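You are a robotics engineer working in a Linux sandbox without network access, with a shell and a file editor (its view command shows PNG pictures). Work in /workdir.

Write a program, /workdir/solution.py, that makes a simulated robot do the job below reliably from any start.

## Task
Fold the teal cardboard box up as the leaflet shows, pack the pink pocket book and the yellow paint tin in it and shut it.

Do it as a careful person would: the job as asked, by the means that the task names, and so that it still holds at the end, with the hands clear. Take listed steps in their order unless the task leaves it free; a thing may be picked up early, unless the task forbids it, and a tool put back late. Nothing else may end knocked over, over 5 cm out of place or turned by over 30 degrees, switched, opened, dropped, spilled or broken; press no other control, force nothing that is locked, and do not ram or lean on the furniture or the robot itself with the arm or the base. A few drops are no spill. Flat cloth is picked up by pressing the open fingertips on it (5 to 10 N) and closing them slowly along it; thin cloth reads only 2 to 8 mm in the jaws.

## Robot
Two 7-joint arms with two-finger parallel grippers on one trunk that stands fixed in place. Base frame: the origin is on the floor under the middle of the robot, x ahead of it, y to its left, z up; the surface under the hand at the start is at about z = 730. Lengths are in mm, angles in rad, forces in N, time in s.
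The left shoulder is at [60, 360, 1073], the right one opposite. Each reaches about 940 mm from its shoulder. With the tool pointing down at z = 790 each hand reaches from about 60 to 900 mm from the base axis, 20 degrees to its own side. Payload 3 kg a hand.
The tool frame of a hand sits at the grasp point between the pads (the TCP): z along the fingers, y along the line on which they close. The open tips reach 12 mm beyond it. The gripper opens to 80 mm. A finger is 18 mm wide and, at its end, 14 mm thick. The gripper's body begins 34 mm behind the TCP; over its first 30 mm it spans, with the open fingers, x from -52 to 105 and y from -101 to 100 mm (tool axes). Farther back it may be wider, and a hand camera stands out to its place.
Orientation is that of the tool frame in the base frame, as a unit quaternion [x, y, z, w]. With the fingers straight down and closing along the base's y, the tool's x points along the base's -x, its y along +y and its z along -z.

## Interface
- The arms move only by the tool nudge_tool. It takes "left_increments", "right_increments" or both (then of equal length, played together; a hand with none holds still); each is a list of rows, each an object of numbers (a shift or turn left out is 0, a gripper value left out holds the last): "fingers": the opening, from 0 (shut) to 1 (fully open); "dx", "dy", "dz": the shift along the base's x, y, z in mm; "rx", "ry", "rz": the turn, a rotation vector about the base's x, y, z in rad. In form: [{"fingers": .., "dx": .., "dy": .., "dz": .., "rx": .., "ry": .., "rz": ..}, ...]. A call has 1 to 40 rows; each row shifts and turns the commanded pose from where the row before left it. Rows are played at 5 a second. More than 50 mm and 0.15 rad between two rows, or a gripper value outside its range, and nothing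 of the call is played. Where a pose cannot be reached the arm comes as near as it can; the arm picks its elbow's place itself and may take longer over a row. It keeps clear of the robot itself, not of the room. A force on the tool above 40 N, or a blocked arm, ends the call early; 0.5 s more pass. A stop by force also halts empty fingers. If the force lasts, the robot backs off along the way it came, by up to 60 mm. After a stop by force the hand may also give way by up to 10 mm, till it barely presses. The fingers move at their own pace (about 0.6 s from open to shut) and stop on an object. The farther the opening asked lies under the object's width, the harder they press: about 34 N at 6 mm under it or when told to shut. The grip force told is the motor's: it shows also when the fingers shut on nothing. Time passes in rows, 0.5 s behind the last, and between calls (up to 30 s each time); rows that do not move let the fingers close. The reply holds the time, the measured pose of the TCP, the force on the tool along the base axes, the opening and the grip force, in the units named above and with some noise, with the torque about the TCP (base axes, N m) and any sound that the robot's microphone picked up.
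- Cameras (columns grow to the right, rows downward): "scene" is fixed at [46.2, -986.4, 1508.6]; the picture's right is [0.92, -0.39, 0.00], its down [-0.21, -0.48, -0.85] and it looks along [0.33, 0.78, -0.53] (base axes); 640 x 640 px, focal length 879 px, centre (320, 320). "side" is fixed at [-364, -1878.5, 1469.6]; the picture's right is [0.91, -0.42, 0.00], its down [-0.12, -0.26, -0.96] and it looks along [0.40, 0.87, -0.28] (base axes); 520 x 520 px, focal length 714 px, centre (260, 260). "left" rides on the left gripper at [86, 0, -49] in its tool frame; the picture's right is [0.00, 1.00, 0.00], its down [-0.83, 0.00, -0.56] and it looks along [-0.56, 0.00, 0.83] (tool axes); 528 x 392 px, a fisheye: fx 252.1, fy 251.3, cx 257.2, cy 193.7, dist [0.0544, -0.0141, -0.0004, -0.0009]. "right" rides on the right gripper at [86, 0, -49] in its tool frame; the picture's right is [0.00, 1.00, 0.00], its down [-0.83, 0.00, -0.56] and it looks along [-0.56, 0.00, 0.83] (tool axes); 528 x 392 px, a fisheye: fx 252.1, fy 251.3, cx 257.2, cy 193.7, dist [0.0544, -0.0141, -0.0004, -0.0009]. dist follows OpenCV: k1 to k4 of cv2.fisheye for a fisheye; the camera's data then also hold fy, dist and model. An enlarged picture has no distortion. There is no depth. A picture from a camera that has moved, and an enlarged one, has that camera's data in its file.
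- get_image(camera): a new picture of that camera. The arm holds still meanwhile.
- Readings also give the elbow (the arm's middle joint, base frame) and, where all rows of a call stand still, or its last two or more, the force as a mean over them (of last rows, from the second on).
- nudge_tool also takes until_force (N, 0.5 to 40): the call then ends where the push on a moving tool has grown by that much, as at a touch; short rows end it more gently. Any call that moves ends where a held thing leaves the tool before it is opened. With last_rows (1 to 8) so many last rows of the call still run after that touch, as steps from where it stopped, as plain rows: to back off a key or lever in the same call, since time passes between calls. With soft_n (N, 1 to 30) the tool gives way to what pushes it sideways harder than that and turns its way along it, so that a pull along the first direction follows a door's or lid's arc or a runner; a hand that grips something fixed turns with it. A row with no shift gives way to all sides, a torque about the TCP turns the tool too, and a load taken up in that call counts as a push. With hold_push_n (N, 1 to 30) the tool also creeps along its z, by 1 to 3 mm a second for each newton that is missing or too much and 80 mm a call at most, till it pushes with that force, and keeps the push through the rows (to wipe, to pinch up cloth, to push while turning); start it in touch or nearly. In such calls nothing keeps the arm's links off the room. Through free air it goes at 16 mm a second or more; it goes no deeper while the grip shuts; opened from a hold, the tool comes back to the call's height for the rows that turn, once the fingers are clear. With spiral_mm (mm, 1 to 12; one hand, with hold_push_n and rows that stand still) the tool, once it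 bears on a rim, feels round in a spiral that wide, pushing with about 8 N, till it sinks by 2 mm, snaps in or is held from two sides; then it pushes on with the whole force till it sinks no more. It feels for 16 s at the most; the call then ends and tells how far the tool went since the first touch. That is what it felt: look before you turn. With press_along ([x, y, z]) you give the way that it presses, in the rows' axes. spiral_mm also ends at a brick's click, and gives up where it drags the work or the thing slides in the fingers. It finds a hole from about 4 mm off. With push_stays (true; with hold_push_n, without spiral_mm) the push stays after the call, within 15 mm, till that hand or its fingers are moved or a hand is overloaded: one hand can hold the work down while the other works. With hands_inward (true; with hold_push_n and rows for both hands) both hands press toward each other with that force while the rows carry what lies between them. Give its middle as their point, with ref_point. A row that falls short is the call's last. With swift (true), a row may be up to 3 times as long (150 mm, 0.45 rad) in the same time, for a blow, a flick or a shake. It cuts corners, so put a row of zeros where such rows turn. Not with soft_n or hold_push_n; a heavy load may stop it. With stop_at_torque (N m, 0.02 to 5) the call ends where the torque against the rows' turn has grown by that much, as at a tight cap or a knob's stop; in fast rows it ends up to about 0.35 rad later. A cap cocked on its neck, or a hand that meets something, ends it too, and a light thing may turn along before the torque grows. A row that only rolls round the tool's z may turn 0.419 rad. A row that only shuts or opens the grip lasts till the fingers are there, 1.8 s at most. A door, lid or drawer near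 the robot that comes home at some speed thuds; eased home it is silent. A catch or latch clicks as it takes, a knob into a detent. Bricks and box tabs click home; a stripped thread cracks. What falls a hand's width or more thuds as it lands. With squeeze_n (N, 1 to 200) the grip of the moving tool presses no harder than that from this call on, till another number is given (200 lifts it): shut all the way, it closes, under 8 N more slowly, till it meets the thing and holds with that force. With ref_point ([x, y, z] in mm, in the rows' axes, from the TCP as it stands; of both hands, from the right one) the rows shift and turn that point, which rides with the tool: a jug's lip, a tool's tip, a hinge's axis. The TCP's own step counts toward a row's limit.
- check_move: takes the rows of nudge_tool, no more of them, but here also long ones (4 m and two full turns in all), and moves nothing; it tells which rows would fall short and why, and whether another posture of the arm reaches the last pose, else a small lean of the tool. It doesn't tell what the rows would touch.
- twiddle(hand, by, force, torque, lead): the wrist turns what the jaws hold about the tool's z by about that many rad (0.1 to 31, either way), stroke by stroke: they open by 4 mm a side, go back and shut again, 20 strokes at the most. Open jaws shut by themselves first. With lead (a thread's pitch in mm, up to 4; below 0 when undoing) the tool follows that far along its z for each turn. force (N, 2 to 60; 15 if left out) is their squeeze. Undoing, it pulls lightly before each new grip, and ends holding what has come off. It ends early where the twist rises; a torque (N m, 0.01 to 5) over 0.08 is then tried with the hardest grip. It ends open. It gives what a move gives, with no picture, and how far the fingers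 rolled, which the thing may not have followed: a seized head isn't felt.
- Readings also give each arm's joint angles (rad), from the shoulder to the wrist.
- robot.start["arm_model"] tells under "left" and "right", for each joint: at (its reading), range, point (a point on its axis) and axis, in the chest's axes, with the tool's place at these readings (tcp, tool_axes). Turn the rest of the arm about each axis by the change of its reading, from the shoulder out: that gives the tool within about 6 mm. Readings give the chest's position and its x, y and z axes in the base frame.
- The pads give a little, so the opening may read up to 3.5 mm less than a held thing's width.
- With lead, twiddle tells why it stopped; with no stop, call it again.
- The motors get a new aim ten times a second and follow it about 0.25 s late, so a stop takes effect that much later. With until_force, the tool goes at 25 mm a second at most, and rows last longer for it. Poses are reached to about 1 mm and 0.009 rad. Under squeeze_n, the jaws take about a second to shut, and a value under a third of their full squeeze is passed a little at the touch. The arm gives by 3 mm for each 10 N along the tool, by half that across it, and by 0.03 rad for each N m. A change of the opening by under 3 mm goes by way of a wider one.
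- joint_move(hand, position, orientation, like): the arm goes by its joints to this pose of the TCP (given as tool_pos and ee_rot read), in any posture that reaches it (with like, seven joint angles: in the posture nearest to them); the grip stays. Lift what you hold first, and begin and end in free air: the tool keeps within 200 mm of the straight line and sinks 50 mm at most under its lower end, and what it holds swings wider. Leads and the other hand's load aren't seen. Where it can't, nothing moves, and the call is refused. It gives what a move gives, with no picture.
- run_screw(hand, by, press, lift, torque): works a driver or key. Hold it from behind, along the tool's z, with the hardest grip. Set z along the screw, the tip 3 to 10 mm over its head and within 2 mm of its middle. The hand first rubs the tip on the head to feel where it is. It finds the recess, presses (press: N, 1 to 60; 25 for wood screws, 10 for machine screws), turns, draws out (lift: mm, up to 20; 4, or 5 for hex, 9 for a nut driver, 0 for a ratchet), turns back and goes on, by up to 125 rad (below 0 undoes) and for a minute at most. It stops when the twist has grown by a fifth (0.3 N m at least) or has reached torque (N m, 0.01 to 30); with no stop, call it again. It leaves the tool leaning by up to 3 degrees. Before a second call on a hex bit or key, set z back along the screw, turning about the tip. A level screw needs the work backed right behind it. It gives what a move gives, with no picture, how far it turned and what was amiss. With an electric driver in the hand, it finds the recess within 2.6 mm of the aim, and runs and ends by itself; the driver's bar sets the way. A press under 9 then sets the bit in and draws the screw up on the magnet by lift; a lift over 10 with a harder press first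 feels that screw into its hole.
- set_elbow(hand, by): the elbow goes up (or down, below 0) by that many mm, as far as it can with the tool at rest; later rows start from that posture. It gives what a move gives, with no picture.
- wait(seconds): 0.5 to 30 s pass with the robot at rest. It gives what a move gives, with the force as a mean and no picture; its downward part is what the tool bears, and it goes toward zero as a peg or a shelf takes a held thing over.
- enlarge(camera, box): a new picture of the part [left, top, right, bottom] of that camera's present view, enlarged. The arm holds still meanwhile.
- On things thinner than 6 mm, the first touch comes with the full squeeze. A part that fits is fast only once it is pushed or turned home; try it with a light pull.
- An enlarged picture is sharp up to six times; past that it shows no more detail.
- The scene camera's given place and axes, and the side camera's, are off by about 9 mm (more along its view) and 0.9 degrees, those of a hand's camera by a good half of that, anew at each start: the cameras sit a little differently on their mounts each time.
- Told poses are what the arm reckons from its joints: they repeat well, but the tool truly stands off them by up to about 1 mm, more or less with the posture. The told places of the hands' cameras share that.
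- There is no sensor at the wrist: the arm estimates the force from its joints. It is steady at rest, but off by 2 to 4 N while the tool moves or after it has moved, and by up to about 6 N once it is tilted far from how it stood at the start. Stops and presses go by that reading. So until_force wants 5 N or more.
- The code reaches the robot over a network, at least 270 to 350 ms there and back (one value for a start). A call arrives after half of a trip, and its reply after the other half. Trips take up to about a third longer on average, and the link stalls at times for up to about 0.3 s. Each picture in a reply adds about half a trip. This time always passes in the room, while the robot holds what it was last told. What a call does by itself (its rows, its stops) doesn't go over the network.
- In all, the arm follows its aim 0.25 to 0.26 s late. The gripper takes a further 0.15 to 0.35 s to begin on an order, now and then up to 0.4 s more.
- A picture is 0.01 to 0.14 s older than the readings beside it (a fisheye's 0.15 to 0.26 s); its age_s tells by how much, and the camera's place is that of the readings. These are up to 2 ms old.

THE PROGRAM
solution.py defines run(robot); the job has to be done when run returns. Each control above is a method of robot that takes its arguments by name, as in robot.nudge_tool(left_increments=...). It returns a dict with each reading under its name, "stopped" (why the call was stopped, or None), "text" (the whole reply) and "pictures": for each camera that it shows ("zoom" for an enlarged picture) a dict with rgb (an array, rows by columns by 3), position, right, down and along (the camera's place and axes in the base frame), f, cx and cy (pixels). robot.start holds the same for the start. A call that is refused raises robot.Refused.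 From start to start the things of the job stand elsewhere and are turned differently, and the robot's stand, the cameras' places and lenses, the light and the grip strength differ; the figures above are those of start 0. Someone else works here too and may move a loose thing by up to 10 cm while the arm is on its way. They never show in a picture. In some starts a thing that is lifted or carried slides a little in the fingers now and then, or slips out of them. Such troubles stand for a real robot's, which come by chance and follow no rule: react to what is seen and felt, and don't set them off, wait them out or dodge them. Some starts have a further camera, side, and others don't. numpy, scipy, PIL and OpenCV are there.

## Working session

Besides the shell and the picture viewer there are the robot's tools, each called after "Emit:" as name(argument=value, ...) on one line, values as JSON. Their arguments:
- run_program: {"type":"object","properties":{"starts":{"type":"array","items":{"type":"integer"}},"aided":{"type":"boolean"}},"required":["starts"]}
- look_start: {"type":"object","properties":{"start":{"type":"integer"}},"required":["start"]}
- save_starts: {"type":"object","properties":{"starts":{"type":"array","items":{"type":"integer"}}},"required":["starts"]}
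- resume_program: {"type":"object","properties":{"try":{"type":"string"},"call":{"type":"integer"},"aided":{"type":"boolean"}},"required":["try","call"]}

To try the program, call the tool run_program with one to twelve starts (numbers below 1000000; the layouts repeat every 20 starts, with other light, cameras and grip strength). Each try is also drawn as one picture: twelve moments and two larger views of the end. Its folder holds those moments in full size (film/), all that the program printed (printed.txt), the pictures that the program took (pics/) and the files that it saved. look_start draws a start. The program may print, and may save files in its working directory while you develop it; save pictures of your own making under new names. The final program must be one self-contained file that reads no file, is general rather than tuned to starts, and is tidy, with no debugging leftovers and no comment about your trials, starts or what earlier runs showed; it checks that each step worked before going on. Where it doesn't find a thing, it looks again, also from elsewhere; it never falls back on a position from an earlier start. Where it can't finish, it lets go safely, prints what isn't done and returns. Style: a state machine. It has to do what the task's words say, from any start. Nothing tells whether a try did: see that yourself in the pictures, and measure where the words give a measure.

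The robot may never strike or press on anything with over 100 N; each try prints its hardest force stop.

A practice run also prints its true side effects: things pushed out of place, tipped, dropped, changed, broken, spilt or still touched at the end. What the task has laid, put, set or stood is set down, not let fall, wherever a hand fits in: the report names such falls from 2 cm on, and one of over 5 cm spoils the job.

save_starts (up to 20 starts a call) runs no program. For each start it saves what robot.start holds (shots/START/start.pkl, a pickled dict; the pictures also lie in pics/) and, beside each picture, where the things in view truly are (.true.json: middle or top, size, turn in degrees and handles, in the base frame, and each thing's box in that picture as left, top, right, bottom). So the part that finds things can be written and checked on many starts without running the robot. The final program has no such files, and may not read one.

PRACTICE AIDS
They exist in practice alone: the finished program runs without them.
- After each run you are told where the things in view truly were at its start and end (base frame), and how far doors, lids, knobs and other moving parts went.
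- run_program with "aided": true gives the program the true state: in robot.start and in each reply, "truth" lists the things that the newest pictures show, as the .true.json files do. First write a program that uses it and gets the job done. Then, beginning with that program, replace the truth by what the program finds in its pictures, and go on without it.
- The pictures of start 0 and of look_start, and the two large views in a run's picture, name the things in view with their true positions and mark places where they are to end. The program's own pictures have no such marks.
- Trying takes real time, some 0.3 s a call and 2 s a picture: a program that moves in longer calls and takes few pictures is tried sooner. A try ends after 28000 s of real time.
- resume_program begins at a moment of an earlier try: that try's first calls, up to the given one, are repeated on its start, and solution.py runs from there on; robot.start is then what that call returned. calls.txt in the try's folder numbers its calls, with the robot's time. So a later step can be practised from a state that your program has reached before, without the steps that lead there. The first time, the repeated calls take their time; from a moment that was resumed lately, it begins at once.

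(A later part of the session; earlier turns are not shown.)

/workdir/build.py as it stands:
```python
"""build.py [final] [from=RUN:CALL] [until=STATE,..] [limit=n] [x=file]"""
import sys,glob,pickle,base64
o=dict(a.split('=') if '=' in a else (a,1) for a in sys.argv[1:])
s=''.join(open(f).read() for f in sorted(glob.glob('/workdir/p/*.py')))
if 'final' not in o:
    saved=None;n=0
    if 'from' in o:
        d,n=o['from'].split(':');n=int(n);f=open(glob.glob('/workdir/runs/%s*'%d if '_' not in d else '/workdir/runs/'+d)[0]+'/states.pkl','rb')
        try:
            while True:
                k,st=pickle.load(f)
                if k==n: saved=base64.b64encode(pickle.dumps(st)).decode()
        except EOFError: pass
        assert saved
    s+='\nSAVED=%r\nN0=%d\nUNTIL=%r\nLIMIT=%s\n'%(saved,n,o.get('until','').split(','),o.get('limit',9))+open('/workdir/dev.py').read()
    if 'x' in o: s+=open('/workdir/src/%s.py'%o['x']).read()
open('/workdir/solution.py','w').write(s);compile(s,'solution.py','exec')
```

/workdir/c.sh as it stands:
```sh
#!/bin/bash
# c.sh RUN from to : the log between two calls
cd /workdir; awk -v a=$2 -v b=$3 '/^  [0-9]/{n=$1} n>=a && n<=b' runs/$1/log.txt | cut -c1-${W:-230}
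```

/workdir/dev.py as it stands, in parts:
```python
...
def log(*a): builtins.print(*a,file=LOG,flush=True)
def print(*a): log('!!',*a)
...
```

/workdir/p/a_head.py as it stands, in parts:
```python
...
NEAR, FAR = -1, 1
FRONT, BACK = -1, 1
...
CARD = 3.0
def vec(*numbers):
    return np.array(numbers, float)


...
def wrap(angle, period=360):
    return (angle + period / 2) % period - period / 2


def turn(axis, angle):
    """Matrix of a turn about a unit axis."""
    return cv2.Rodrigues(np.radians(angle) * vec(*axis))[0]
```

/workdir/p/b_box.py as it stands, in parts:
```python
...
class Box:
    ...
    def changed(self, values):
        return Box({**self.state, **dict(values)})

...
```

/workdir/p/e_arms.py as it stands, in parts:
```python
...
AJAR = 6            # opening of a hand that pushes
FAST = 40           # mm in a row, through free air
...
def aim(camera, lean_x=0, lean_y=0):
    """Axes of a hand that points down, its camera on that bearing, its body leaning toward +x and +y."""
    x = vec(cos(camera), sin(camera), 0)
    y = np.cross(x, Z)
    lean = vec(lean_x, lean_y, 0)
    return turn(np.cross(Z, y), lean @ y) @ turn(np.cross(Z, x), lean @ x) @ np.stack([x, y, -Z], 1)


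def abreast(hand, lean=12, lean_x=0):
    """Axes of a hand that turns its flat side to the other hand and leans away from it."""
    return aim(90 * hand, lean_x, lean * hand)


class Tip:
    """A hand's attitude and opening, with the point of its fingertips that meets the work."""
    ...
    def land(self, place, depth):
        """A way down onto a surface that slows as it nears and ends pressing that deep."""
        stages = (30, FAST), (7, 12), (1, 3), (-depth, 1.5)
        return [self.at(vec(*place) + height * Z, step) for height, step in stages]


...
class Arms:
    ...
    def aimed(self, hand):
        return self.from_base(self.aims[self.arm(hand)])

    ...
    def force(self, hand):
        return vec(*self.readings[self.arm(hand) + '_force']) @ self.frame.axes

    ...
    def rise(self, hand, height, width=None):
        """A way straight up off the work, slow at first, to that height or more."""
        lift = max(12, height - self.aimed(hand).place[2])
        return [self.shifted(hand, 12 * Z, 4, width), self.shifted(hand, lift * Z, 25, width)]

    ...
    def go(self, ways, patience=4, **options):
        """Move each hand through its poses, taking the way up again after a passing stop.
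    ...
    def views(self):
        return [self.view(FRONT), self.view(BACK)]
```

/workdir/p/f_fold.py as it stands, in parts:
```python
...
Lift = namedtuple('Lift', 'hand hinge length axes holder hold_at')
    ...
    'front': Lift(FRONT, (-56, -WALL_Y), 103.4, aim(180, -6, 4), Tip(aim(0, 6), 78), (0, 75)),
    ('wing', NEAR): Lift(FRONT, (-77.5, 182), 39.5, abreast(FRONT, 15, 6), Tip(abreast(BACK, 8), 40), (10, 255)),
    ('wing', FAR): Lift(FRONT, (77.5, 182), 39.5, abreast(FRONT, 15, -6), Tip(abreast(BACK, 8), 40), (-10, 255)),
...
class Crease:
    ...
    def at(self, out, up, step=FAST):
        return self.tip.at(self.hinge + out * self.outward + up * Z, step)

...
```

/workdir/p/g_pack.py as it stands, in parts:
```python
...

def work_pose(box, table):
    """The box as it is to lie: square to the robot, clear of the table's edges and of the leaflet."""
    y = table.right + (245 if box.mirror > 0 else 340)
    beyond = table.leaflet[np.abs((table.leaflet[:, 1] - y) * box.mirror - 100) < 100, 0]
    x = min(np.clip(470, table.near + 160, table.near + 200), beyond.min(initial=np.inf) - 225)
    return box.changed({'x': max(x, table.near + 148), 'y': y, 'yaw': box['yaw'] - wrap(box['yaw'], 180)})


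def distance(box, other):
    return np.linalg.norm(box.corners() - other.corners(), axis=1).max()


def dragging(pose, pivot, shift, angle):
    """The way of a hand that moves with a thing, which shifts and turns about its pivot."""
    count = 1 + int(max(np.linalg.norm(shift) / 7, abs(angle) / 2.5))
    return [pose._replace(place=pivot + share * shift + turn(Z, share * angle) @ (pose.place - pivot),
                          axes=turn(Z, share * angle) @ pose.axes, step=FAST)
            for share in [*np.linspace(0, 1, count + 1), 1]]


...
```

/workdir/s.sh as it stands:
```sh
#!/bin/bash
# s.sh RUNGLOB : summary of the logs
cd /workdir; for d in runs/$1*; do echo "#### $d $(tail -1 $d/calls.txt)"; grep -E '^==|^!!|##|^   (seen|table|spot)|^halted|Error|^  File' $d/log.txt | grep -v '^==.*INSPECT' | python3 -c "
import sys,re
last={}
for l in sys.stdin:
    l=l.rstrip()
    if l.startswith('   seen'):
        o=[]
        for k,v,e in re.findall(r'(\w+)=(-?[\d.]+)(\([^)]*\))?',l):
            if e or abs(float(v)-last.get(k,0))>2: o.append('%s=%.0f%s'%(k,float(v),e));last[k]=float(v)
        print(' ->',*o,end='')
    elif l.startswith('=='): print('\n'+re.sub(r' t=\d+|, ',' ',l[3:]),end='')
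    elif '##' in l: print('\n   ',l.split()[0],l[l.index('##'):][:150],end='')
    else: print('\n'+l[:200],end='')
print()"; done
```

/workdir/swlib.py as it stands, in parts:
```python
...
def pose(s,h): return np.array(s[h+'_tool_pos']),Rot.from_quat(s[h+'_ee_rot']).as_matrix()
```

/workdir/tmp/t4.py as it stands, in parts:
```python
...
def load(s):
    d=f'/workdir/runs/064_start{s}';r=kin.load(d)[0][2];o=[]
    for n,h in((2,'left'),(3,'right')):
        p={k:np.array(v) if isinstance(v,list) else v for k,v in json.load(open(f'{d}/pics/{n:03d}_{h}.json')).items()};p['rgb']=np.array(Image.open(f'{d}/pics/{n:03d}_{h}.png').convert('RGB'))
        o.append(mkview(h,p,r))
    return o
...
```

View /workdir/start0/pics/000_scene.png

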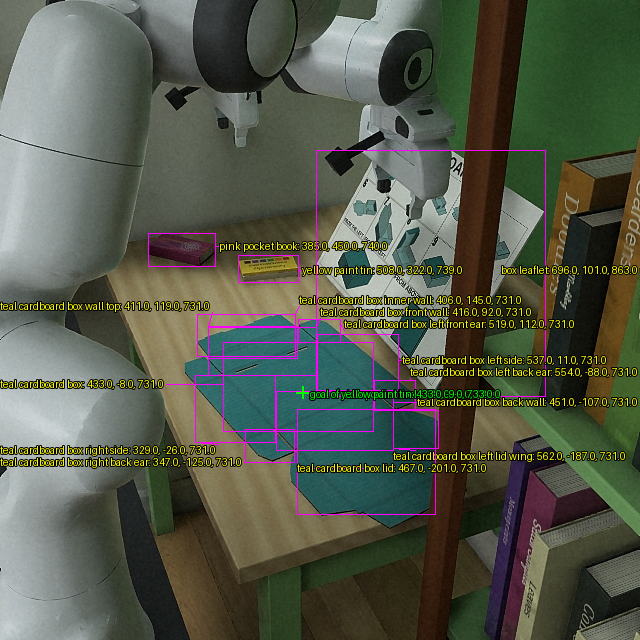

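```bash
cd /workdir && ./s.sh 066; W=170 ./c.sh 066_start13 1 40; ls tmp | grep -i leaf; ls pics | head
```

```text
#### runs/066_start0 49 80.1 s get_image

0  SURVEY -> x=433 y=-9(-1.9) ya=-170
   table (np.float64(234.0), np.float64(-312.0), np.float64(540.0)) foot 600.0 goal [382.  28. 730.] [(array([384.8, 448.4]), 133, True), (array([507.9, 318.9]), 171, True)] -> y=-9(-1.8)
12  PLACE -> x=392 y=22(-1.7) ya=-177
21  PLACE -> x=384 y=26(-2.0) ya=-179
30  SIDE [-1]
    39 ## left hand out of reach, approached as far as the arm can: row 13 (row 13: the arm would meet the other arm; short by 4.0 mm and 0.0 rad)
    40 ## stopped in row 3 (right hand): the force on the tool passed its limit at 47 N (the readings are from after the stop); the commanded pose is now the
!! Could not fold a side wall up: stopped in row 3 (right hand): the force on the tool passed its limit at 47 N (the readings are from after the stop); the commanded pose is now the measured one. Look -> sN=32 x=406 y=25(-1.6) ya=-182
44  PLACE
    45 ## left hand out of reach, approached as far as the arm can: row 8 (row 8: the arm would meet the other arm; short by 12.0 mm and 0.0 rad)
    46 ## left hand out of reach, approached as far as the arm can: row 3 (row 3: the arm would meet the other arm; short by 4.0 mm and 0.0 rad)
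!! Could not lay the box square: a pose is out of reach. Looking again. -> y=25(-1.5)
49  PLACE
halted
#### runs/066_start12 42 63.0 s get_image

0  SURVEY -> x=369 y=-10(-0.6) ya=-19
   table (np.float64(237.0), np.float64(-312.0), np.float64(540.0)) foot 558.0 goal [385. -67. 730.] [(array([386. , 352.3]), 110, True), (array([608.5, 323.7]), 73, True)] -> y=-10(-0.6)
12  PLACE
    17 ## stopped in row 7 (right hand): the force on the tool passed its limit at 40 N (the readings are from after the stop); the commanded pose is now the
    18 ## stopped in row 6 (right hand): the force on the tool passed its limit at 40 N (the readings are from after the stop); the commanded pose is now the -> x=380 y=-57 ya=-8
23  PLACE -> x=382 y=-65(-0.6) ya=-4
32  PLACE
    37 ## stopped in row 4 (right hand): the force on the tool passed its limit at 40 N (the readings are from after the stop); the commanded pose is now the -> y=-67(-0.9)
42  PLACE
halted
#### runs/066_start13 45 75.0 s get_image

0  SURVEY -> x=618 y=-22 ya=45
   table (np.float64(426.0), np.float64(-318.0), np.float64(537.0)) foot 801.0 goal [586. -73. 730.] [(array([724.3, 363.8]), 162, True), (array([599.4, 461.9]), 167, True)] ->
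12  PLACE
!! Could not see how far the box is folded: it is not where it was. Looking again.
21  SURVEY -> x=616 y=-65 ya=21
   table (np.float64(426.0), np.float64(-318.0), np.float64(537.0)) foot 801.0 goal [586. -73. 730.] [(array([724.6, 365.1]), 162, True), (array([600.2, 462.3]), 166, True)] ->
27  PLACE -> x=608 y=-70 ya=12
36  PLACE -> x=600 ya=8
45  PLACE
halted
#### runs/066_start16 84 171.2 s get_image

0  SURVEY -> x=464 y=-47(+0.8) ya=3
   table (np.float64(333.0), np.float64(-396.0), np.float64(546.0)) foot 687.0 goal [ 481. -151.  730.] [(array([453.1, 392.8]), 89, True), (array([568.8, 336.2]), 146, True)] -> y=-47(+0.9)
12  PLACE
    17 ## stopped in row 17 (left hand): the force on the tool passed its limit at 40 N (the readings are from after the stop); the commanded pose is now the -> x=485(+0.7) y=-138(+0.8)
22  PLACE
    27 ## stopped in row 3 (left hand): the force on the tool passed its limit at 40 N (the readings are from after the stop); the commanded pose is now the  -> x=482(+0.8) y=-151 ya=0
32  SIDE [-1] -> sN=47 x=484(+0.9) y=-151(+0.8)
46  SIDE [1] -> sF=81 x=484(+1.1) y=-150(+1.1)
61  SIDE [-1] -> sN=86 eNf=0(+4.0) eNb=0(+4.7) y=-151(+0.9)
74  EAR [1 -1]
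    75 ## stopped in row 4 (right hand): the force on the tool passed its limit at 40 N (the readings are from after the stop); the commanded pose is now the
    76 ## stopped in row 6 (right hand): the force on the tool passed its limit at 41 N (the readings are from after the stop); the commanded pose is now the
!! Could not fold an ear in: stopped in row 6 (right hand): the force on the tool passed its limit at 41 N (the readings are from after the stop); the commanded pose is now the measured one. Looking a -> eNf=0(+4.0) eNb=0(+4.7) x=485(+0.8) y=-151(+1.0)
79  EAR [1 -1]
    80 ## stopped in row 4 (right hand): the force on the tool passed its limit at 40 N (the readings are from after the stop); the commanded pose is now the
    81 ## stopped in row 6 (right hand): the force on the tool passed its limit at 43 N (the readings are from after the stop); the commanded pose is now the
!! Could not fold an ear in: stopped in row 6 (right hand): the force on the tool passed its limit at 43 N (the readings are from after the stop); the commanded pose is now the measured one. Looking a -> eNf=0(+4.0) eNb=0(+4.7) x=485(+0.9) y=-151(+0.9)
84  EAR [1 -1]
halted
  1 f[330 -190 350] e[0. -0.1 0.2] F[0 1 1] w80 b[330 190 350] e[-0.5 0.4 0.1] F[0 -2 0] w80 | x=618 y=-23 ya=44
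    fit 3 share 0.63 moved 4.2 (0.2s)
  4 f[0 -110 170] e[-0.1 -0. -0.4] F[0 0 1] w80 b[-1 210 170] e[-0.6 -0.1 0. ] F[0 -1 -2] w80 |
  7 f[-40 -90 109] e[-0.4 0.2 -0.8] F[0 0 -1] w80 b[20 90 110] e[-0.2 0.4 -0.4] F[1 -2 0] w80 |
    fit 3 share 0.92 moved 6.0 (0.9s)
   seen x=617.6 y=-22.5 ya=44.6 elb 335.0 -320.0
   table (np.float64(426.0), np.float64(-318.0), np.float64(537.0)) foot 801.0 goal [586. -73. 730.] [(array([724.3, 363.8]), 162, True), (array([599.4, 461.9]), 167, Tru
== 9 t=12 INSPECT 
  10 f[0 -110 170] e[0.1 0.1 -0.1] F[0 0 1] w80 b[-1 210 170] e[-0.5 0.1 0.1] F[1 -2 0] w80 |
    fit 3 share 0.94 moved 0.2 (0.2s)
    fit 3 share 0.94 moved 0.0 (0.1s)
   seen x=617.7 y=-22.5 ya=44.6 elb 353.0 -309.0
== 12 t=17 PLACE 
  13 f[-1 -55 104] e[-0.6 -1. 0. ] F[-1 0 0] w7 b[0 110 103] e[-0.3 0.8 -0.1] F[0 -1 -1] w6 |
    fit 3 share 0.74 moved 0.8 (0.1s)
  16 f[0 -54 16] e[-0.4 -0.2 3.4] F[-4 1 9] w7 b[0 109 16] e[-0. 0.2 3.2] F[-1 3 9] w6 |
  17 f[-95 -53 16] e[0.9 -1.2 3.5] F[2 -1 7] w6 b[19 65 16] e[0.5 1.5 3.3] F[-1 4 9] w5 | x=615 y=-65 ya=21
== 17 t=29 INSPECT 
  18 f[-1 -54 74] e[-0.7 -0.6 -1.5] F[0 0 -1] w7 b[0 109 75] e[0.1 0.3 -0.8] F[1 0 -2] w6 | z=1
  19 f[0 -111 170] e[-0.2 -1. -0.4] F[-1 0 0] w80 b[0 210 170] e[0. 0.5 -0.4] F[0 -1 -1] w80 |
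    fit 3 share 0.10 moved 34.2 (0.2s)
    fit 3 share 0.10 moved 1.1 (0.2s)
!! Could not see how far the box is folded: it is not where it was. Looking again.
== 21 t=33 SURVEY 
  22 f[419 -191 350] e[-0.9 -0.6 -0.3] F[-2 0 2] w80 b[420 191 350] e[0.1 0.9 -0.1] F[0 -2 0] w80 |
    fit 3 share 0.94 moved 2.1 (0.2s)
    fit 3 share 0.94 moved 2.1 (0.2s)
   seen x=615.5 y=-65.2 ya=20.8 elb 223.0 -321.0
   table (np.float64(426.0), np.float64(-318.0), np.float64(537.0)) foot 801.0 goal [586. -73. 730.] [(array([724.6, 365.1]), 162, True), (array([600.2, 462.3]), 166, Tru
== 24 t=40 INSPECT 
  25 f[-1 -111 170] e[-0.6 -1.2 -0.3] F[0 -1 0] w80 b[0 210 170] e[0.2 -0.3 -0.4] F[-1 -1 0] w80 |
    fit 3 share 0.88 moved 1.0 (0.2s)
    fit 3 share 0.87 moved 0.1 (0.1s)
   seen x=614.9 y=-65.1 ya=20.6 elb 212.0 -376.0
== 27 t=47 PLACE 
  28 f[-1 -55 103] e[-1.3 -0.6 -0.3] F[0 -1 0] w6 b[0 109 103] e[0.1 0. -0.6] F[0 0 -1] w6 |
    fit 3 share 0.76 moved 0.5 (0.1s)
  31 f[0 -55 16] e[-0.3 -0.7 3.2] F[0 0 8] w5 b[0 109 16] e[0.2 -0.4 3.4] F[-2 1 8] w6 | z=0
  32 f[-48 -50 16] e[0.7 -2. 3.4] F[2 -2 7] w5 b[8 105 16] e[-0.8 0.1 3.4] F[-5 2 11] w6 | x=608 y=-70 ya=12
== 32 t=57 INSPECT 
  33 f[0 -55 76] e[-0.3 -1. -0.4] F[0 0 0] w6 b[0 109 76] e[-0.4 -0.1 0. ] F[0 -2 -1] w6 | z=1
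  34 f[-1 -111 170] e[-1. -0.8 -0.4] F[0 -1 0] w80 b[0 210 170] e[-0.4 0. -0.4] F[0 -1 -1] w80 |
    fit 3 share 0.79 moved 62.4 (0.2s)
    fit 3 share 0.87 moved 0.3 (0.2s)
   seen x=607.5 y=-70.0 ya=12.5 elb 166.0 -374.0
== 36 t=61 PLACE 
  37 f[-1 -54 102] e[-1. -0.4 -1.1] F[-1 0 -1] w6 b[0 109 103] e[0. 0.1 -0.5] F[-1 0 -1] w6 |
    fit 3 share 0.76 moved 0.2 (0.1s)
  40 f[-1 -54 16] e[-0.9 -0.5 3.3] F[-5 -2 9] w6 b[0 109 16] e[-0.1 0.2 3.3] F[-1 0 6] w6 | z=0
```

```bash
cd /workdir && cat > src/d1.py <<'EOF'

def experiment(job):
    A=job.arms;spy=A.robot
    def tb(): return job.box.changed({k:spy.tb[k] for k in('x','y','yaw')})
    A.views()
    def trial(lean,depth,ys,ang,shift,w=AJAR,slow=1,cam=None):
        box=job.box=A.frame=tb()
        tips={h:Tip(abreast(h,lean) if cam is None else aim(cam),w) for h in(FRONT,BACK)};ys=dict(zip((FRONT,BACK),ys))
        A.go({h:[tips[h].at((0,y,30))]+tips[h].land((0,y,CARD),depth)[1:] for h,y in ys.items()})
        F=[A.force(h)[2] for h in ys]
        sh=vec(*shift,0)@box.axes
        def way(pose):
            n=1+int(slow*max(np.linalg.norm(sh)/7,abs(ang)/2.5))
            return [pose._replace(place=s*sh+turn(Z,s*ang)@pose.place,axes=turn(Z,s*ang)@pose.axes,step=FAST) for s in [*np.linspace(0,1,n+1),1]]
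        n0=spy.n
        try: A.go({h:way(A.aimed(h)) for h in ys})
        except Trouble as t: log('trouble',t)
        n=spy.n-n0
        A.go({h:A.rise(h,40) for h in ys})
        b=tb();log('RES lean',lean,'d',depth,list(ys.values()),'w',w,'slow',slow,'F',np.round(F),'calls',n,'want',ang,shift,'got %.1f'%(b['yaw']-box['yaw']),b.origin[:2]-box.origin[:2])
    trial(0,1.5,(-150,250),-20,(0,-30))
    trial(0,1.5,(-150,250),20,(0,30),w=60)
    trial(0,3.5,(-150,250),20,(0,-30))
    trial(0,3.5,(-150,250),-20,(0,30),slow=3)
    trial(10,1.5,(-150,250),-20,(0,-30))
    trial(10,3.5,(-150,250),20,(0,30))
    trial(3,2,(-150,250),20,(0,-30))
    trial(0,2,(-50,200),-20,(0,30))
    trial(0,6,(-50,200),-20,(0,-30))
    trial(25,3,(-50,200),20,(0,30))
EOF
python3 build.py from=066_start16:12 x=d1
```

```text
(no output)
```

Emit:
resume_program(try="066_start16", call=12, aided=true)

```text
start 16: the program ran to its end; ended at 107 s after 40 calls; force stops 9, the hardest at 40 N; side effects: none; picture: runs/067_start16/film.png
truly, at the start (base frame, mm): teal cardboard box middle [464.0, -48.0, 731.0], turned 3.0 degrees; pink pocket book middle [451.0, 388.0, 740.0], turned 88.0 degrees; teal cardboard box inside top [464.0, -47.0, 733.0], turned 3.0 degrees; yellow paint tin middle [569.0, 335.0, 739.0], turned -33.0 degrees; teal cardboard box right front ear middle [574.0, -145.0, 731.0], turned to -0.0 degrees (shut 90.0, open 0.0); teal cardboard box front wall middle [469.0, -149.0, 731.0], turned to -0.0 degrees (shut 90.0, open 0.0); teal cardboard box wall top middle [470.0, -176.0, 731.0], turned to -0.0 degrees (shut 90.0, open 0.0); teal cardboard box inner wall middle [472.0, -203.0, 731.0], turned to 0.0 degrees (shut 90.0, open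 0.0); teal cardboard box right side middle [569.0, -43.0, 731.0], turned to -0.0 degrees (shut 90.0, open 0.0); teal cardboard box left front ear middle [364.0, -156.0, 731.0], turned to -0.0 degrees (shut 90.0, open 0.0); teal cardboard box left side middle [358.0, -54.0, 731.0], turned to -0.0 degrees (shut 90.0, open 0.0); teal cardboard box right back ear middle [564.0, 57.0, 731.0], turned to 0.0 degrees (shut 90.0, open 0.0); teal cardboard box back wall middle [459.0, 52.0, 731.0], turned to -0.0 degrees (shut 90.0, open 0.0); teal cardboard box lid flap middle [449.0, 239.0, 731.0], turned to 0.0 degrees (shut 90.0, open 0.0); box leaflet middle [810.0, -33.0, 863.0], turned -80.0 degrees; teal cardboard box lid middle [454.0, 148.0, 731.0], turned to 0.0 degrees (shut 90.0, open 0.0)
truly, at the end (base frame, mm): teal cardboard box middle [451.0, -33.0, 731.0], turned 14.0 degrees; pink pocket book middle [451.0, 388.0, 740.0], turned 88.0 degrees; teal cardboard box inside top [451.0, -32.0, 733.0], turned 14.0 degrees; yellow paint tin middle [569.0, 335.0, 739.0], turned -33.0 degrees; teal cardboard box lid middle [404.0, 157.0, 731.0], turned to 0.0 degrees (shut 90.0, open 0.0); teal cardboard box front wall middle [475.0, -131.0, 732.0], turned to 0.1 degrees (shut 90.0, open 0.0); teal cardboard box left lid wing middle [311.0, 137.0, 732.0], turned to 0.5 degrees (shut 90.0, open 0.0); teal cardboard box wall top middle [482.0, -158.0, 732.0], turned to -0.1 degrees (shut 90.0, open 0.0); teal cardboard box lid flap middle [383.0, 246.0, 732.0], turned to 0.2 degrees (shut 90.0, open 0.0); teal cardboard box back wall middle [427.0, 65.0, 731.0], turned to 0.0 degrees (shut 90.0, open 0.0); teal cardboard box right side middle [554.0, -8.0, 732.0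], turned to 0.2 degrees (shut 90.0, open 0.0); teal cardboard box inner wall middle [488.0, -184.0, 732.0], turned to 0.1 degrees (shut 90.0, open 0.0); teal cardboard box right front ear middle [578.0, -108.0, 732.0], turned to 0.0 degrees (shut 90.0, open 0.0); teal cardboard box right lid wing middle [496.0, 183.0, 732.0], turned to 0.4 degrees (shut 90.0, open 0.0); teal cardboard box left side middle [349.0, -59.0, 732.0], turned to 0.2 degrees (shut 90.0, open 0.0); teal cardboard box left front ear middle [373.0, -158.0, 732.0], turned to 0.0 degrees (shut 90.0, open 0.0)
truly, parts that move: teal cardboard box right front ear turns from 90 (shut) to 0 (open) degrees: -0 at the start, -0 to -0 on the way, 0 at the end; teal cardboard box front wall turns from 90 (shut) to 0 (open) degrees: -0 at the start, -0.1 to 0.1 on the way, 0.1 at the end; teal cardboard box wall top turns from 90 (shut) to 0 (open) degrees: -0 at the start, -0.3 to -0 on the way, -0.1 at the end; teal cardboard box inner wall turns from 90 (shut) to 0 (open) degrees: 0 at the start, 0 to 0.4 on the way, 0.1 at the end; teal cardboard box right side turns from 90 (shut) to 0 (open) degrees: -0 at the start, -0 to 0.2 on the way, 0.2 at the end; teal cardboard box left front ear turns from 90 (shut) to 0 (open) degrees: -0 at the start, -0 to -0 on the way, 0 at the end; teal cardboard box left side turns from 90 (shut) to 0 (open) degrees: -0 at the start, -0 to 0.2 on the way, 0.2 at the end; teal cardboard box right back ear turns from 90 (shut) to 0 (open) degrees: 0 at the start, 0 to 0 on the way, 0 at the end
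```

```bash
cd /workdir && grep RES runs/067_start16/log.txt; W=150 ./c.sh 067_start16 14 34
```

```text
RES lean 0 d 1.5 [-150, 250] w 6 slow 1 F [7. 4.] calls 1 want -20 (0, -30) got -10.8 [-10.  -21.7]
RES lean 0 d 1.5 [-150, 250] w 60 slow 1 F [4. 4.] calls 2 want 20 (0, 30) got 9.6 [-1.2 17.4]
RES lean 0 d 3.5 [-150, 250] w 6 slow 1 F [11. 11.] calls 2 want 20 (0, -30) got 15.6 [  1.  -29.6]
RES lean 0 d 3.5 [-150, 250] w 6 slow 3 F [10. 10.] calls 1 want -20 (0, 30) got -18.1 [ 3.7 29.1]
RES lean 10 d 1.5 [-150, 250] w 6 slow 1 F [8. 5.] calls 1 want -20 (0, -30) got -13.2 [ -4.6 -24.8]
RES lean 10 d 3.5 [-150, 250] w 6 slow 1 F [10.  8.] calls 4 want 20 (0, 30) got 15.4 [-6.9 27.5]
RES lean 3 d 2 [-150, 250] w 6 slow 1 F [6. 4.] calls 1 want 20 (0, -30) got 12.5 [  4.2 -24.4]
RES lean 0 d 2 [-50, 200] w 6 slow 1 F [7. 4.] calls 2 want -20 (0, 30) got -10.0 [ 3.7 22.1]
RES lean 0 d 6 [-50, 200] w 6 slow 1 F [16. 16.] calls 2 want -20 (0, -30) got -2.4 [-1. -5.]
RES lean 25 d 3 [-50, 200] w 6 slow 1 F [11.  8.] calls 1 want 20 (0, 30) got 12.4 [-1.7 24.4]
  15 f[-1 -151 15] e[-0.5 -0.7 1.5] F[-1 0 7] w6 b[0 250 16] e[-0. 0.2 1.9] F[0 3 4] w6 | x=464 y=-48 ya=3
  16 f[-53 -171 15] e[-0.1 -0.4 1.6] F[2 0 7] w6 b[84 206 16] e[0.3 0.7 1.8] F[0 3 3] w6 | x=454 y=-70 ya=-8 z=1
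  17 f[-54 -171 40] e[-0.9 -0.2 -0.3] F[0 1 0] w6 b[84 205 40] e[-0. -0.1 0.2] F[1 1 0] w6 |
RES lean 0 d 1.5 [-150, 250] w 6 slow 1 F [7. 4.] calls 1 want -20 (0, -30) got -10.8 [-10.  -21.7]
  18 f[0 -151 15] e[-0.3 -0.7 1.5] F[-1 0 4] w60 b[0 250 16] e[0.5 0.2 1.8] F[0 3 4] w60 | z=0
  19 f[10 -143 16] e[-37.3 -32.2 1.9] F[-1 0 1] w60 b[-21 257 16] e[69. -7.6 2. ] F[0 0 1] w60 | y=-67 ya=-6 z=1 ## stopped in row 5 (right hand): the
  20 f[48 -111 15] e[0.4 0.3 1.6] F[-1 -2 7] w60 b[-89 265 16] e[0.6 -0.1 1.8] F[3 3 6] w59 | x=453 y=-53 ya=2
  21 f[48 -111 39] e[0.8 -0.1 -1.1] F[0 0 0] w60 b[-89 265 40] e[0.3 0.2 -0.3] F[1 2 -1] w60 |
RES lean 0 d 1.5 [-150, 250] w 60 slow 1 F [4. 4.] calls 2 want 20 (0, 30) got 9.6 [-1.2 17.4]
  22 f[1 -150 15] e[0.8 0.1 3.6] F[-3 0 11] w7 b[0 250 15] e[0.4 -0. 3.5] F[-2 3 11] w6 |
  23 f[30 -165 15] e[-20.3 6.1 3.4] F[-1 0 3] w7 b[-51 227 16] e[35.6 21.7 3.9] F[0 2 0] w6 | x=454 y=-71 ya=11 ## stopped in row 8 (right hand): the 
  24 f[50 -170 15] e[-0.1 0.8 3.5] F[-5 1 10] w7 b[-85 206 15] e[1.8 1.5 3.6] F[6 3 12] w5 | y=-82 ya=17
  25 f[50 -171 40] e[-0. 0.2 -0.5] F[0 1 1] w7 b[-86 205 40] e[0.3 0.5 0. ] F[0 0 2] w6 |
RES lean 0 d 3.5 [-150, 250] w 6 slow 1 F [11. 11.] calls 2 want 20 (0, -30) got 15.6 [  1.  -29.6]
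  26 f[1 -149 15] e[0.6 0.7 3.4] F[-3 1 10] w7 b[1 250 15] e[1.3 0.5 3.5] F[0 1 10] w6 |
  27 f[-40 -113 15] e[2.1 -0.6 3.3] F[3 -2 10] w6 b[94 263 15] e[-0.7 -0.1 3.7] F[-3 0 10] w6 | x=458 y=-54 ya=-0
  28 f[-42 -112 40] e[0.4 0.5 -0.2] F[0 1 0] w7 b[95 264 40] e[0.6 0.9 -0.5] F[0 2 -1] w6 |
RES lean 0 d 3.5 [-150, 250] w 6 slow 3 F [10. 10.] calls 1 want -20 (0, 30) got -18.1 [ 3.7 29.1]
  29 f[0 -143 16] e[0.4 0.8 1.5] F[-1 0 8] w7 b[1 245 17] e[0.5 0.9 1.7] F[0 2 5] w6 |
  30 f[-48 -165 17] e[0.5 0.1 1.6] F[4 1 5] w7 b[84 200 17] e[0.5 1. 1.7] F[0 3 9] w5 | x=453 y=-78 ya=-14
  31 f[-49 -164 40] e[0. 0.9 -0.3] F[0 -1 0] w7 b[84 200 39] e[0.3 1. -1. ] F[0 2 0] w6 |
RES lean 10 d 1.5 [-150, 250] w 6 slow 1 F [8. 5.] calls 1 want -20 (0, -30) got -13.2 [ -4.6 -24.8]
  32 f[1 -144 16] e[0.8 0.3 3.5] F[-1 0 10] w7 b[0 245 16] e[0.3 1.1 3.5] F[-2 3 8] w6 |
  33 f[8 -138 16] e[-33.8 -32.1 3.5] F[-3 -1 8] w7 b[-17 250 17] e[74.1 -8.6 3.8] F[0 1 1] w6 | x=451 y=-72 ya=-11 ## stopped in row 5 (right hand): t
  34 f[21 -127 16] e[-20.7 -20.7 3.5] F[1 0 2] w7 b[-46 255 17] e[44.3 -3.6 3.8] F[-1 2 0] w6 | x=449 y=-63 ya=-6 ## stopped in row 8 (right hand): th
```

```bash
cd /workdir && cat swivel.py; cat kin.py | head -60; cat clear.py; cat off.py; ls runs | grep -c . ; ls -d runs/06[34]* | tr '\n' ' '
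```

```text
import os
exec(open('/workdir/swlib.py').read().replace("y0=float(argv[2])","exec(os.environ.get('X',''));y0=float(argv[2])"))
def ikl(h,q,p,R,W=np.ones(7)):
    q2,e=kin.ik(h,q,p,R,W=W,it=12);m=np.minimum(q2-kin.LO,kin.HI-q2)<1e-3
    return kin.ik(h,q2,p,R,W=W*~m,it=20) if e>1e-3 else (q2,e)
print('x0',x0,'y0',y0,'m',mir,' '.join('%-10s'%n for n,_ in STEPS))
for qs in argv[4].split(';'):
    o=[];el=0
    for name,P in STEPS:
        q={}
        for h,q1 in zip(('left','right'),map(float,qs.split(','))):
            q[h],e=kin.ik(h,[q1,0,.6-q1,2.6,0,.55,-1],*pose(P[0][1],h),W=np.r_[0,np.ones(6)],it=80)
        best=(999,);lim=(9,)
        for n,s in P:
            for h in q:
                q[h],e=ikl(h,q[h],*pose(s,h));m=np.minimum(q[h]-kin.LO,kin.HI-q[h]);lim=min(lim,(m.min(),h[0]+str(m.argmin()+1)))
            el=max(el,kin.frames('left',q['left'])[3][1,3])
            if np.linalg.norm(pose(s,'left')[0]-pose(s,'right')[0])<290: best=min(best,clear.gap(q['left'],s['left_width'],q['right'],s['right_width'])+(n,))
        o.append('%-10s'%(('%.0f%s%s%d'%(best[0],best[1][:2],best[2][:2],best[3]) if best[0]<999 else '-')+('!'+lim[1] if lim[0]<.03 else '')))
    print('%-10s elb %3.0f     '%(qs,el),*o,flush=True)
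import numpy as np,pickle
from scipy.spatial.transform import Rotation as Rot
np.set_printoptions(precision=2,suppress=True,linewidth=200)
A=[0,0,0,82.5,-82.5,0,88];D=[333,0,316,0,384,0,0];AL=np.array([0,-1,1,1,-1,1,1])*np.pi/2
LO=np.array([-2.862,-1.728,-2.862,.105,-2.862,-.576,-3.648]);HI=np.array([2.862,1.728,2.862,3.037,2.862,3.124,2.077])
def std(h,q):
    s=1 if h=='right' else -1
    return np.array([s*q[0],q[1],s*q[2],-q[3],s*q[4],np.pi-q[5],s*q[6]])
def frames(h,q):
    T=np.eye(4);T[:3,3]=(60,-360 if h=='right' else 360,740);out=[]
    for a,d,al,t in zip(A,D,AL,std(h,q)):
        ca,sa,c,s=np.cos(al),np.sin(al),np.cos(t),np.sin(t)
        T=T@np.array([[c,-s,0,a],[s*ca,c*ca,-sa,-d*sa],[s*sa,c*sa,ca,d*ca],[0,0,0,1]]);out.append(T)
    out.append(T@np.array([[-1,0,0,0],[0,-1,0,0],[0,0,1,207],[0,0,0,1.]]))
    return out
def ik(h,q,p,R,it=30,W=np.ones(7)):
    q=np.array(q,float);s=1 if h=='right' else -1;sg=np.array([s,1,s,-1,s,-1,s])
    for _ in range(it):
        F=frames(h,q);T=F[-1]
        e=np.r_[(p-T[:3,3])/1000,Rot.from_matrix(R@T[:3,:3].T).as_rotvec()]
        if np.abs(e).max()<1e-4:break
        J=np.array([np.r_[np.cross(f[:3,2],T[:3,3]-f[:3,3])/1000,f[:3,2]] for f in F[:7]]).T*sg*W
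        q=np.clip(q+W*(J.T@np.linalg.solve(J@J.T+1e-5*np.eye(6),e)),LO,HI)
    return q,np.abs(e).max()
def load(d):
    out=[];f=open(d+'/trace.pkl','rb')
    while True:
        try: out.append(pickle.load(f))
        except EOFError: return out
from kin import *
from scipy.spatial.distance import cdist
def caps(a,b,r,d=12):
    a,b=np.array(a,float),np.array(b,float);n=int(np.linalg.norm(b-a)/d)+2
    return np.c_[np.linspace(a,b,n),np.full(n,r)]
def boxs(lo,hi,r=8):
    ax=[np.linspace(l+r,h-r,max(1,int((h-l-2*r)/9)+2)) for l,h in zip(lo,hi)]
    P=np.stack(np.meshgrid(*ax),-1).reshape(-1,3)
    k=np.zeros(len(P),bool)
    for i in range(3): k|=(P[:,i]==ax[i][0])|(P[:,i]==ax[i][-1])
    return np.c_[P[k],np.full(k.sum(),r)]
PARTS=[('elbow',3,caps((0,0,-60),(0,0,60),60)),('fore',4,np.r_[caps((0,0,-330),(0,0,-190),55),caps((0,40,-170),(0,85,-60),40)]),('bulge',4,caps((0,55,0),(0,85,0),49)),
 ('l6',5,caps((0,0,0),(80,0,0),49)),('wrist',6,caps((0,0,-45),(0,0,75),46)),('pilot',6,caps((0,0,78),(0,60,78),28)),
 ('body',7,np.r_[boxs((-20,-101,-60),(20,101,-34)),boxs((-27,-101,-100),(27,101,-52),14)]),('block',7,boxs((-52,-15,-82),(-25,15,-44))),
 ('cam',7,np.r_[caps((25,0,-85),(85,0,-72),9),caps((91,-4,-67),(91,4,-67),17)])]
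def cloud(h,q,w):
    F=frames(h,q);o=[];n=[]
    fing=np.concatenate([np.r_[caps((0,s*(w/2+7),4),(0,s*(w/2+7),-4),8.5),caps((0,s*(w/2+9),-8),(0,s*(w/2+15),-26),10)] for s in(-1,1)])
    for name,i,S in PARTS+[('finger',7,fing)]:
        if h=='left' and name in('fore','bulge','pilot'): S=S*[1,-1,1,1]
        o.append(np.c_[S[:,:3]@F[i][:3,:3].T+F[i][:3,3],S[:,3]]);n+=[name]*len(S)
    return np.concatenate(o),n
def gap(ql,wl,qr,wr):
    a,na=cloud('left',ql,wl);b,nb=cloud('right',qr,wr)
    D=cdist(a[:,:3],b[:,:3])-a[:,3:]-b[:,3];i,j=np.unravel_index(D.argmin(),D.shape)
    return D[i,j],na[i],nb[j]
if __name__=='__main__':
    import sys
    for d in sys.argv[1:]:
        try: tr=load(d)
        except Exception: continue
        o=[(*gap(r['left_joint angles'],r['left_width'],r['right_joint angles'],r['right_width']),i+1,'other arm' in r['text'],bool(r['stopped'])) for i,(n,k,r) in enumerate(tr) if 'left_width' in r]
        if o: print(d,'min %.0f %s %s call %d'%min(o)[:4],['%.0f %s %s c%d %s'%(*x[:4],'guard' if x[4] else 'stop') for x in o if x[4] or x[5]][:4])
"""offline helpers"""
import pickle,glob,time,sys,os
sys.path.insert(0,"/workdir")
from PIL import Image
for f in('a_head','b_box','c_view','d_room'): exec(compile(open('/workdir/p/%s.py'%f).read(),f,'exec'))
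np.set_printoptions(precision=2,suppress=True,linewidth=200)
Pose=namedtuple('Pose','place axes width')
def mkview(h,pic,r,mount=np.zeros(6)):
    return View(h,pic,Pose(vec(*r[h+'_tool_pos']),Rotation.from_quat(r[h+'_ee_rot']).as_matrix(),r[h+'_width']),mount)
def truebox(T):
    T={k.replace('teal cardboard box','').strip() or 'box':v for k,v in T.items()}
    b=T['box'];M={'left side':(-81.5,0),'right side':(81.5,0),'front wall':(0,-76.6),'back wall':(0,76.7)}
    if abs(T.get('back wall',{}).get('now',9))<2:
        M['lid']=(0,124.6)
        if abs(T.get('lid',{}).get('now',9))<2: M['lid flap']=(0,267.6)
    if abs(T.get('front wall',{}).get('now',9))<1: M['wall top']=(0,-124.6);M['inner wall']=(0,-131.3)
    a=np.array([0j]+[complex(*M[k]) for k in M if k in T]);q=np.array([complex(*b['centre'][:2])]+[complex(*T[k]['pivot'][:2]) for k in M if k in T])
    e=np.sum((q-q.mean())*np.conj(a-a.mean()))+3000*np.exp(1j*np.radians(b['yaw']));e/=abs(e);o=q.mean()-e*a.mean()
    st={'x':o.real,'y':o.imag,'yaw':np.degrees(np.angle(e))};m=1 if e.real>0 else -1
    N={'front wall':'front','wall top':'top','inner wall':'inner','back wall':'back','lid':'lid','lid flap':'flap'}
    for w,s in(('left',-m),('right',m)): N.update({w+' side':('side',s),w+' front ear':('ear',s,-1),w+' back ear':('ear',s,1),w+' lid wing':('wing',s)})
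    for k,n in N.items():
        if k in T: st[n]=T[k]['now']
    return st
def draw(views,box,outs,name='tmp/a.png',cols=3,k=1.2):
    ims=[]
    for v,o in zip(views,outs):
        im=cv2.resize(np.clip(v.picture['rgb']*1.4,0,255).astype('u1'),None,fx=k,fy=k,interpolation=cv2.INTER_CUBIC)
        e=o.errors(box.frames())
        for t,n,x in zip(o.targets,o.normals,e):
            a=(t+.5)*k-.5;cv2.line(im,tuple((a*16).astype(int)),tuple(((a+n*x*10)*16).astype(int)),(255,0,0) if abs(x)>1.2 else (255,255,0),1,cv2.LINE_AA,4)
        ims.append(im)
    while len(ims)%cols: ims.append(ims[0]*0)
    Image.fromarray(np.vstack([np.hstack(ims[i:i+cols]) for i in range(0,len(ims),cols)])).save('/workdir/'+name)
import json,kin
def runviews(run):
    """call number -> view, and the states"""
    d='/workdir/runs/'+run;V={};r={};T={};S=[]
    f=open(d+'/states.pkl','rb')
    try:
        while True: S.append(pickle.load(f))
    except EOFError: pass
    M=S[-1][1][2]['mounts'];r=dict(S[0][1][2]['readings'])
    files=sorted(glob.glob(d+'/pics/*_left.png')+glob.glob(d+'/pics/*_right.png'));tr=kin.load(d)
    k=sum(1 for n,a,x in tr if n=='get_image' and a['camera'] in('left','right'));files=files[len(files)-k:]
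    for n,a,x in tr:
        r={**r,**x};T={**T,**{t['name']:t for t in x.get('truth',[])}}
        if n=='get_image' and a['camera'] in('left','right'):
            def mk(f=files.pop(0),h=a['camera'],r=r,T=T):
                p={k:np.array(v) if isinstance(v,list) else v for k,v in json.load(open(f[:-3]+'json')).items()};p['rgb']=np.array(Image.open(f).convert('RGB'))
                v=mkview(h,p,r,M[h]);v.T=T;v.file=f;return v
            V[x['n']]=mk
    return V,S
80
runs/063_start16 runs/064_start0 runs/064_start1 runs/064_start10 runs/064_start11 runs/064_start2 runs/064_start3 runs/064_start4 runs/064_start5 runs/064_start6 runs/064_start7 runs/064_start8 runs/064_start9 
```

```bash
cd /workdir && python3 - <<'EOF'
import json,glob,numpy as np
for s in range(20):
    T={}
    for f in glob.glob('shots/%d/pics/*.true.json'%s):
        d=json.load(open(f))
        for t in (d if isinstance(d,list) else d.get('things',d)): T[t['name']]=t
    g=lambda n:T.get(n) and ([round(x) for x in T[n]['centre'][:2]],round(T[n]['yaw']))
    print(s,g('teal cardboard box'),'leaf',g('box leaflet'),'book',g('pink pocket book'),'tin',g('yellow paint tin'))
EOF
```

```text
0 ([433, -8], -170) leaf ([696, 101], -89) book ([385, 450], -47) tin ([508, 322], 170)
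1 ([443, -55], 10) leaf None book ([558, 314], -97) tin ([429, 437], -118)
2 ([547, 40], 147) leaf None book ([461, 437], 124) tin ([500, 274], 35)
3 ([469, 57], -166) leaf ([742, 148], -94) book ([351, 377], 121) tin ([537, 371], 111)
4 ([544, -13], 39) leaf None book ([524, 367], -94) tin ([712, 424], 138)
5 ([523, -18], 24) leaf None book ([474, 348], -152) tin ([503, 467], -58)
6 ([429, -12], 5) leaf ([724, 101], -90) book ([390, 406], 140) tin ([521, 395], -83)
7 ([417, -25], -1) leaf None book ([344, 416], -120) tin ([488, 416], 17)
8 ([478, -91], -5) leaf None book ([467, 407], -69) tin ([599, 356], 105)
9 ([587, 21], 134) leaf None book ([443, 374], -128) tin ([608, 332], 35)
10 ([473, 3], 16) leaf ([731, 35], -94) book ([328, 425], -173) tin ([672, 416], 107)
11 ([476, -94], -7) leaf ([785, 35], -80) book ([380, 308], -3) tin ([417, 420], 97)
12 ([368, -9], -19) leaf ([667, -14], -95) book ([385, 350], 110) tin ([609, 325], -107)
13 ([618, -23], 44) leaf None book ([724, 362], -19) tin ([605, 468], 167)
14 ([379, -26], 4) leaf ([657, 141], -76) book ([283, 337], 177) tin ([506, 461], 80)
15 ([454, 91], -168) leaf None book ([503, 390], -37) tin ([690, 389], -134)
16 ([464, -48], 3) leaf ([810, -33], -80) book ([451, 388], 88) tin ([569, 335], -33)
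17 ([579, -40], 24) leaf None book ([538, 355], -80) tin ([667, 391], -125)
18 ([411, -2], 20) leaf ([712, 35], -82) book ([339, 469], -156) tin ([547, 434], 108)
19 ([581, 10], -173) leaf None book ([504, 386], -94) tin ([447, 254], 91)
```

```bash
cd /workdir && cat src/e17.py | cut -c1-260; echo ------; cat src/e18.py | cut -c1-260
```

```text
def run(robot):
    g=Rig(robot)
    lean={'f':-10,'b':14}
    g.go(f=P((60,100,110),aim(-90,0,-8),36),b=P((0,260,90),aim(90,0,14),36))
    for h,sx,y,yo in(('b',-1,236,148),('f',1,182,255)):
        g.locate();o=OT[h]
        R=aim(90*SG[h],-5*sx,lean[h])
        e,z0=pick(g,h,(77.5*sx,y),sx*X,39.5,R,outer(R,-sx*X),press(-25*sx,yo,aim(90*SG[o],0,lean[o]),70,high=62))
        R=aim(90*SG[h],0,lean[h])
        over(g,h,((77.5+e+1-39.5)*sx,y,z0),sx*X,39.5,R,outer(R,-sx*X),163,6)
        g.go(**{o:[4,g.up(o,(0,0,12)),40,g.up(o,(0,0,70))],h:g.up(h,(0,0,10))});g.show('up')
    g.snap('end',at=(0,150,20))
------
def run(robot):
    g=Rig(robot)
    lean={'f':-10,'b':14}
    for h,sx,y,yo in(('f',1,182,255),):
        g.locate();o=OT[h]
        R=aim(90*SG[h],-6*sx,lean[h])
        e,z0=pick(g,h,(77.5*sx,y),sx*X,39.5,R,outer(R,-sx*X),press(-10*sx,yo,aim(90*SG[o],0,lean[o]),40,high=62))
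        R=aim(90*SG[h],-4*sx,lean[h])
        over(g,h,((77.5+e+1-39.5)*sx,y,z0),sx*X,39.5,R,outer(R,-sx*X),163,6)
        g.go(**{o:[4,g.up(o,(0,0,12)),40,g.up(o,(0,0,70))],h:g.up(h,(0,0,10))});g.show('up')
    g.locate();R=aim(180,-6,-4)
    g.go(f=P((10,142,65),aim(-90,0,-8),40),b=[P((-30,320,80),aim(90),SH),P((-30,320,80),R,SH)])
    e,z0=pick(g,'b',(-30,267.6),Y,40,R,outer(R,-Y),press(10,142,aim(-90,0,-8),40,high=62))
    R=aim(180,-6,0)
    over(g,'b',(-30,267.6+e+1-40,z0),Y,40,R,outer(R,-Y),90,0)
    g.snap('end',at=(0,150,20))
```

```bash
cd /workdir && python3 - <<'EOF'
import re
def sub(f,a,b):
    s=open(f).read();assert s.count(a)==1,(f,a,s.count(a));open(f,'w').write(s.replace(a,b))
f='p/f_fold.py'
s=open(f).read()
i=s.index("    ('wing', NEAR): Lift");j=s.index("}\n",i)
s=s[:i]+"""    ('wing', NEAR): Lift(BACK, (-77.5, 236), 39.5, abreast(BACK, 14, 5), Tip(abreast(FRONT, 10), 40), (10, 148)),
    ('wing', FAR): Lift(FRONT, (77.5, 182), 39.5, abreast(FRONT, 10, -6), Tip(abreast(BACK, 14), 40), (-10, 255)),
    'flap': Lift(BACK, (-30, 267.6), 40, aim(180, -6, -4), Tip(abreast(FRONT, 12), 40), (10, 138)),
"""+s[j:]
open(f,'w').write(s)
f='p/g_pack.py'
s=open(f).read()
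i=s.index("def work_pose");j=s.index("def distance")
s=s[:i]+'''def work_pose(box, table):
    """The box as it is to lie: square to the robot, with room for the fingers at the edge to be lifted next."""
    rolled = box['front'] > 70
    least, most = table.near + (140 if rolled else 152), table.leaflet[:, 0].min(initial=np.inf) - 226
    x = min(np.clip(470, table.near + 152, table.near + 200), most)
    if box['side', NEAR] < 15 or box['wing', NEAR] < 15 < 90 < box['wing', FAR]:
        x = max(x, least)
    y = -box.mirror * np.interp(x, (380, 470), (80 if rolled else 30, 45 + 15 * box.mirror))
    return box.changed({'x': x, 'y': y, 'yaw': box['yaw'] - wrap(box['yaw'], 180)})


'''+s[j:]
s=s.replace("count = 1 + int(max(np.linalg.norm(shift) / 7, abs(angle) / 2.5))","count = 1 + int(np.hypot(np.linalg.norm(shift) / 2.2, angle / 0.8))")
open(f,'w').write(s)
EOF
for a in "375 -80 1;380 80 -1" "345 -80 1;420 58 -1" "470 -60 1;480 30 -1" "580 -60 1;540 30 -1"; do (python3 swivel.py ${a%;*} "-0.3,-0.3;-0.15,-0.15;0,0;0.2,0.2" WING,FLAP,SHUT > tmp/m1.txt & python3 swivel.py ${a#*;} "-0.3,-0.3;-0.15,-0.15;0,0;0.2,0.2" WING,FLAP,SHUT > tmp/m2.txt; wait); cat tmp/m1.txt tmp/m2.txt; done
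```

```text
x0 375.0 y0 -80.0 m 1 WING-      WING+      FLAP       SHUT      
-0.3,-0.3  elb 351      -10buwr7   11bobl7    2bobl7!l3  -12wrbu5  
-0.15,-0.15 elb 351      -9buwr7    -9bul67    2bobl7!l3  -16wrbu5  
0,0        elb 449      -16buwr7   -43buwr7   3bobl7     -25wrbu5  
0.2,0.2    elb 414      -20buwr7   -57buwr7   3bobl7!l7  -36wrbu5  
x0 380.0 y0 80.0 m -1 WING-      WING+      FLAP       SHUT      
-0.3,-0.3  elb 397      -11wrbu8   11blbo7    3blbo7!r3  -9buwr5   
-0.15,-0.15 elb 391      -9wrbu8    -3bubu8    3blbo7!r3  -15buwr5  
0,0        elb 378      -12wrbu7   -28l6bu7   3blbo7!r7  -24buwr5  
0.2,0.2    elb 358      -17wrbu7   -55wrbu7   3blbo7!r7  -36buwr5  
x0 345.0 y0 -80.0 m 1 WING-      WING+      FLAP       SHUT      
-0.3,-0.3  elb 472      -37buwr7!l4 -10buwr7   2bobl7!l3  -47l6bu6!l1
-0.15,-0.15 elb 326      -37buwr7!l4 -25l6wr7   2bobl7!l3  -27wrbu5  
0,0        elb 324      -37buwr7!l4 -53buwr7   2bobl7!l3  -29wrbu5  
0.2,0.2    elb 342      -32buwr7!l4 -57buwr7   2bobl7!l3  -33wrbu5  
x0 420.0 y0 58.0 m -1 WING-      WING+      FLAP       SHUT      
-0.3,-0.3  elb 412      -15wrbu5   11blbo7    3blbo7     17blbl13  
-0.15,-0.15 elb 393      1wrbu4     11blbo7    3blbo7!r7  6buwr5    
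0,0        elb 374      -2wrbu7    -9bubu7    3blbo7     -10buwr5  
0.2,0.2    elb 347      -14bubu3   -37bubu5   3blbo7     -28buwr5  
x0 470.0 y0 -60.0 m 1 WING-      WING+      FLAP       SHUT      
-0.3,-0.3  elb 401      25blbo7    11bobl7    3bobl7     17blbl13  
-0.15,-0.15 elb 397      7bubu7     11bobl7    3bobl7     8wrbu5    
0,0        elb 390      -14bubu3   3bubu7     3bobl7     -8wrbu5   
0.2,0.2    elb 377      -33bubu3   -33bubu8   3bobl7     -26wrbu5  
x0 480.0 y0 30.0 m -1 WING-      WING+      FLAP       SHUT      
-0.3,-0.3  elb 418      24bubu7    11blbo7    3blbo7     17blbl13  
-0.15,-0.15 elb 393      4bubu4     11blbo7    3blbo7     17blbl13  
0,0        elb 371      -11bubu4   -9bubu8    3blbo7     8buwr5    
0.2,0.2    elb 342      -27bubu4   -38bubu7   3blbo7     -25bubu13 
x0 580.0 y0 -60.0 m 1 WING-      WING+      FLAP       SHUT      
-0.3,-0.3  elb 412      25blbo7    11bobl7    3bobl7     17blbl13  
-0.15,-0.15 elb 389      25blbo7    11bobl7    3bobl7     13wrbu5   
0,0        elb 368      11bubu7    -5bubu7    3bobl7     0wrbu5    
0.2,0.2    elb 343      -18bubu7   -37bubu7   3bobl7     -19bubu14 
x0 540.0 y0 30.0 m -1 WING-      WING+      FLAP       SHUT      
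-0.3,-0.3  elb 419      25bobl7    11blbo7    3blbo7     17blbl13  
-0.15,-0.15 elb 395      24bubu7    11blbo7    3blbo7     17blbl13  
0,0        elb 371      3bubu7     -10bubu7   3blbo7     10buwr5   
0.2,0.2    elb 341      -19bubu4   -39bubu7   3blbo7     -22bubu13 
```

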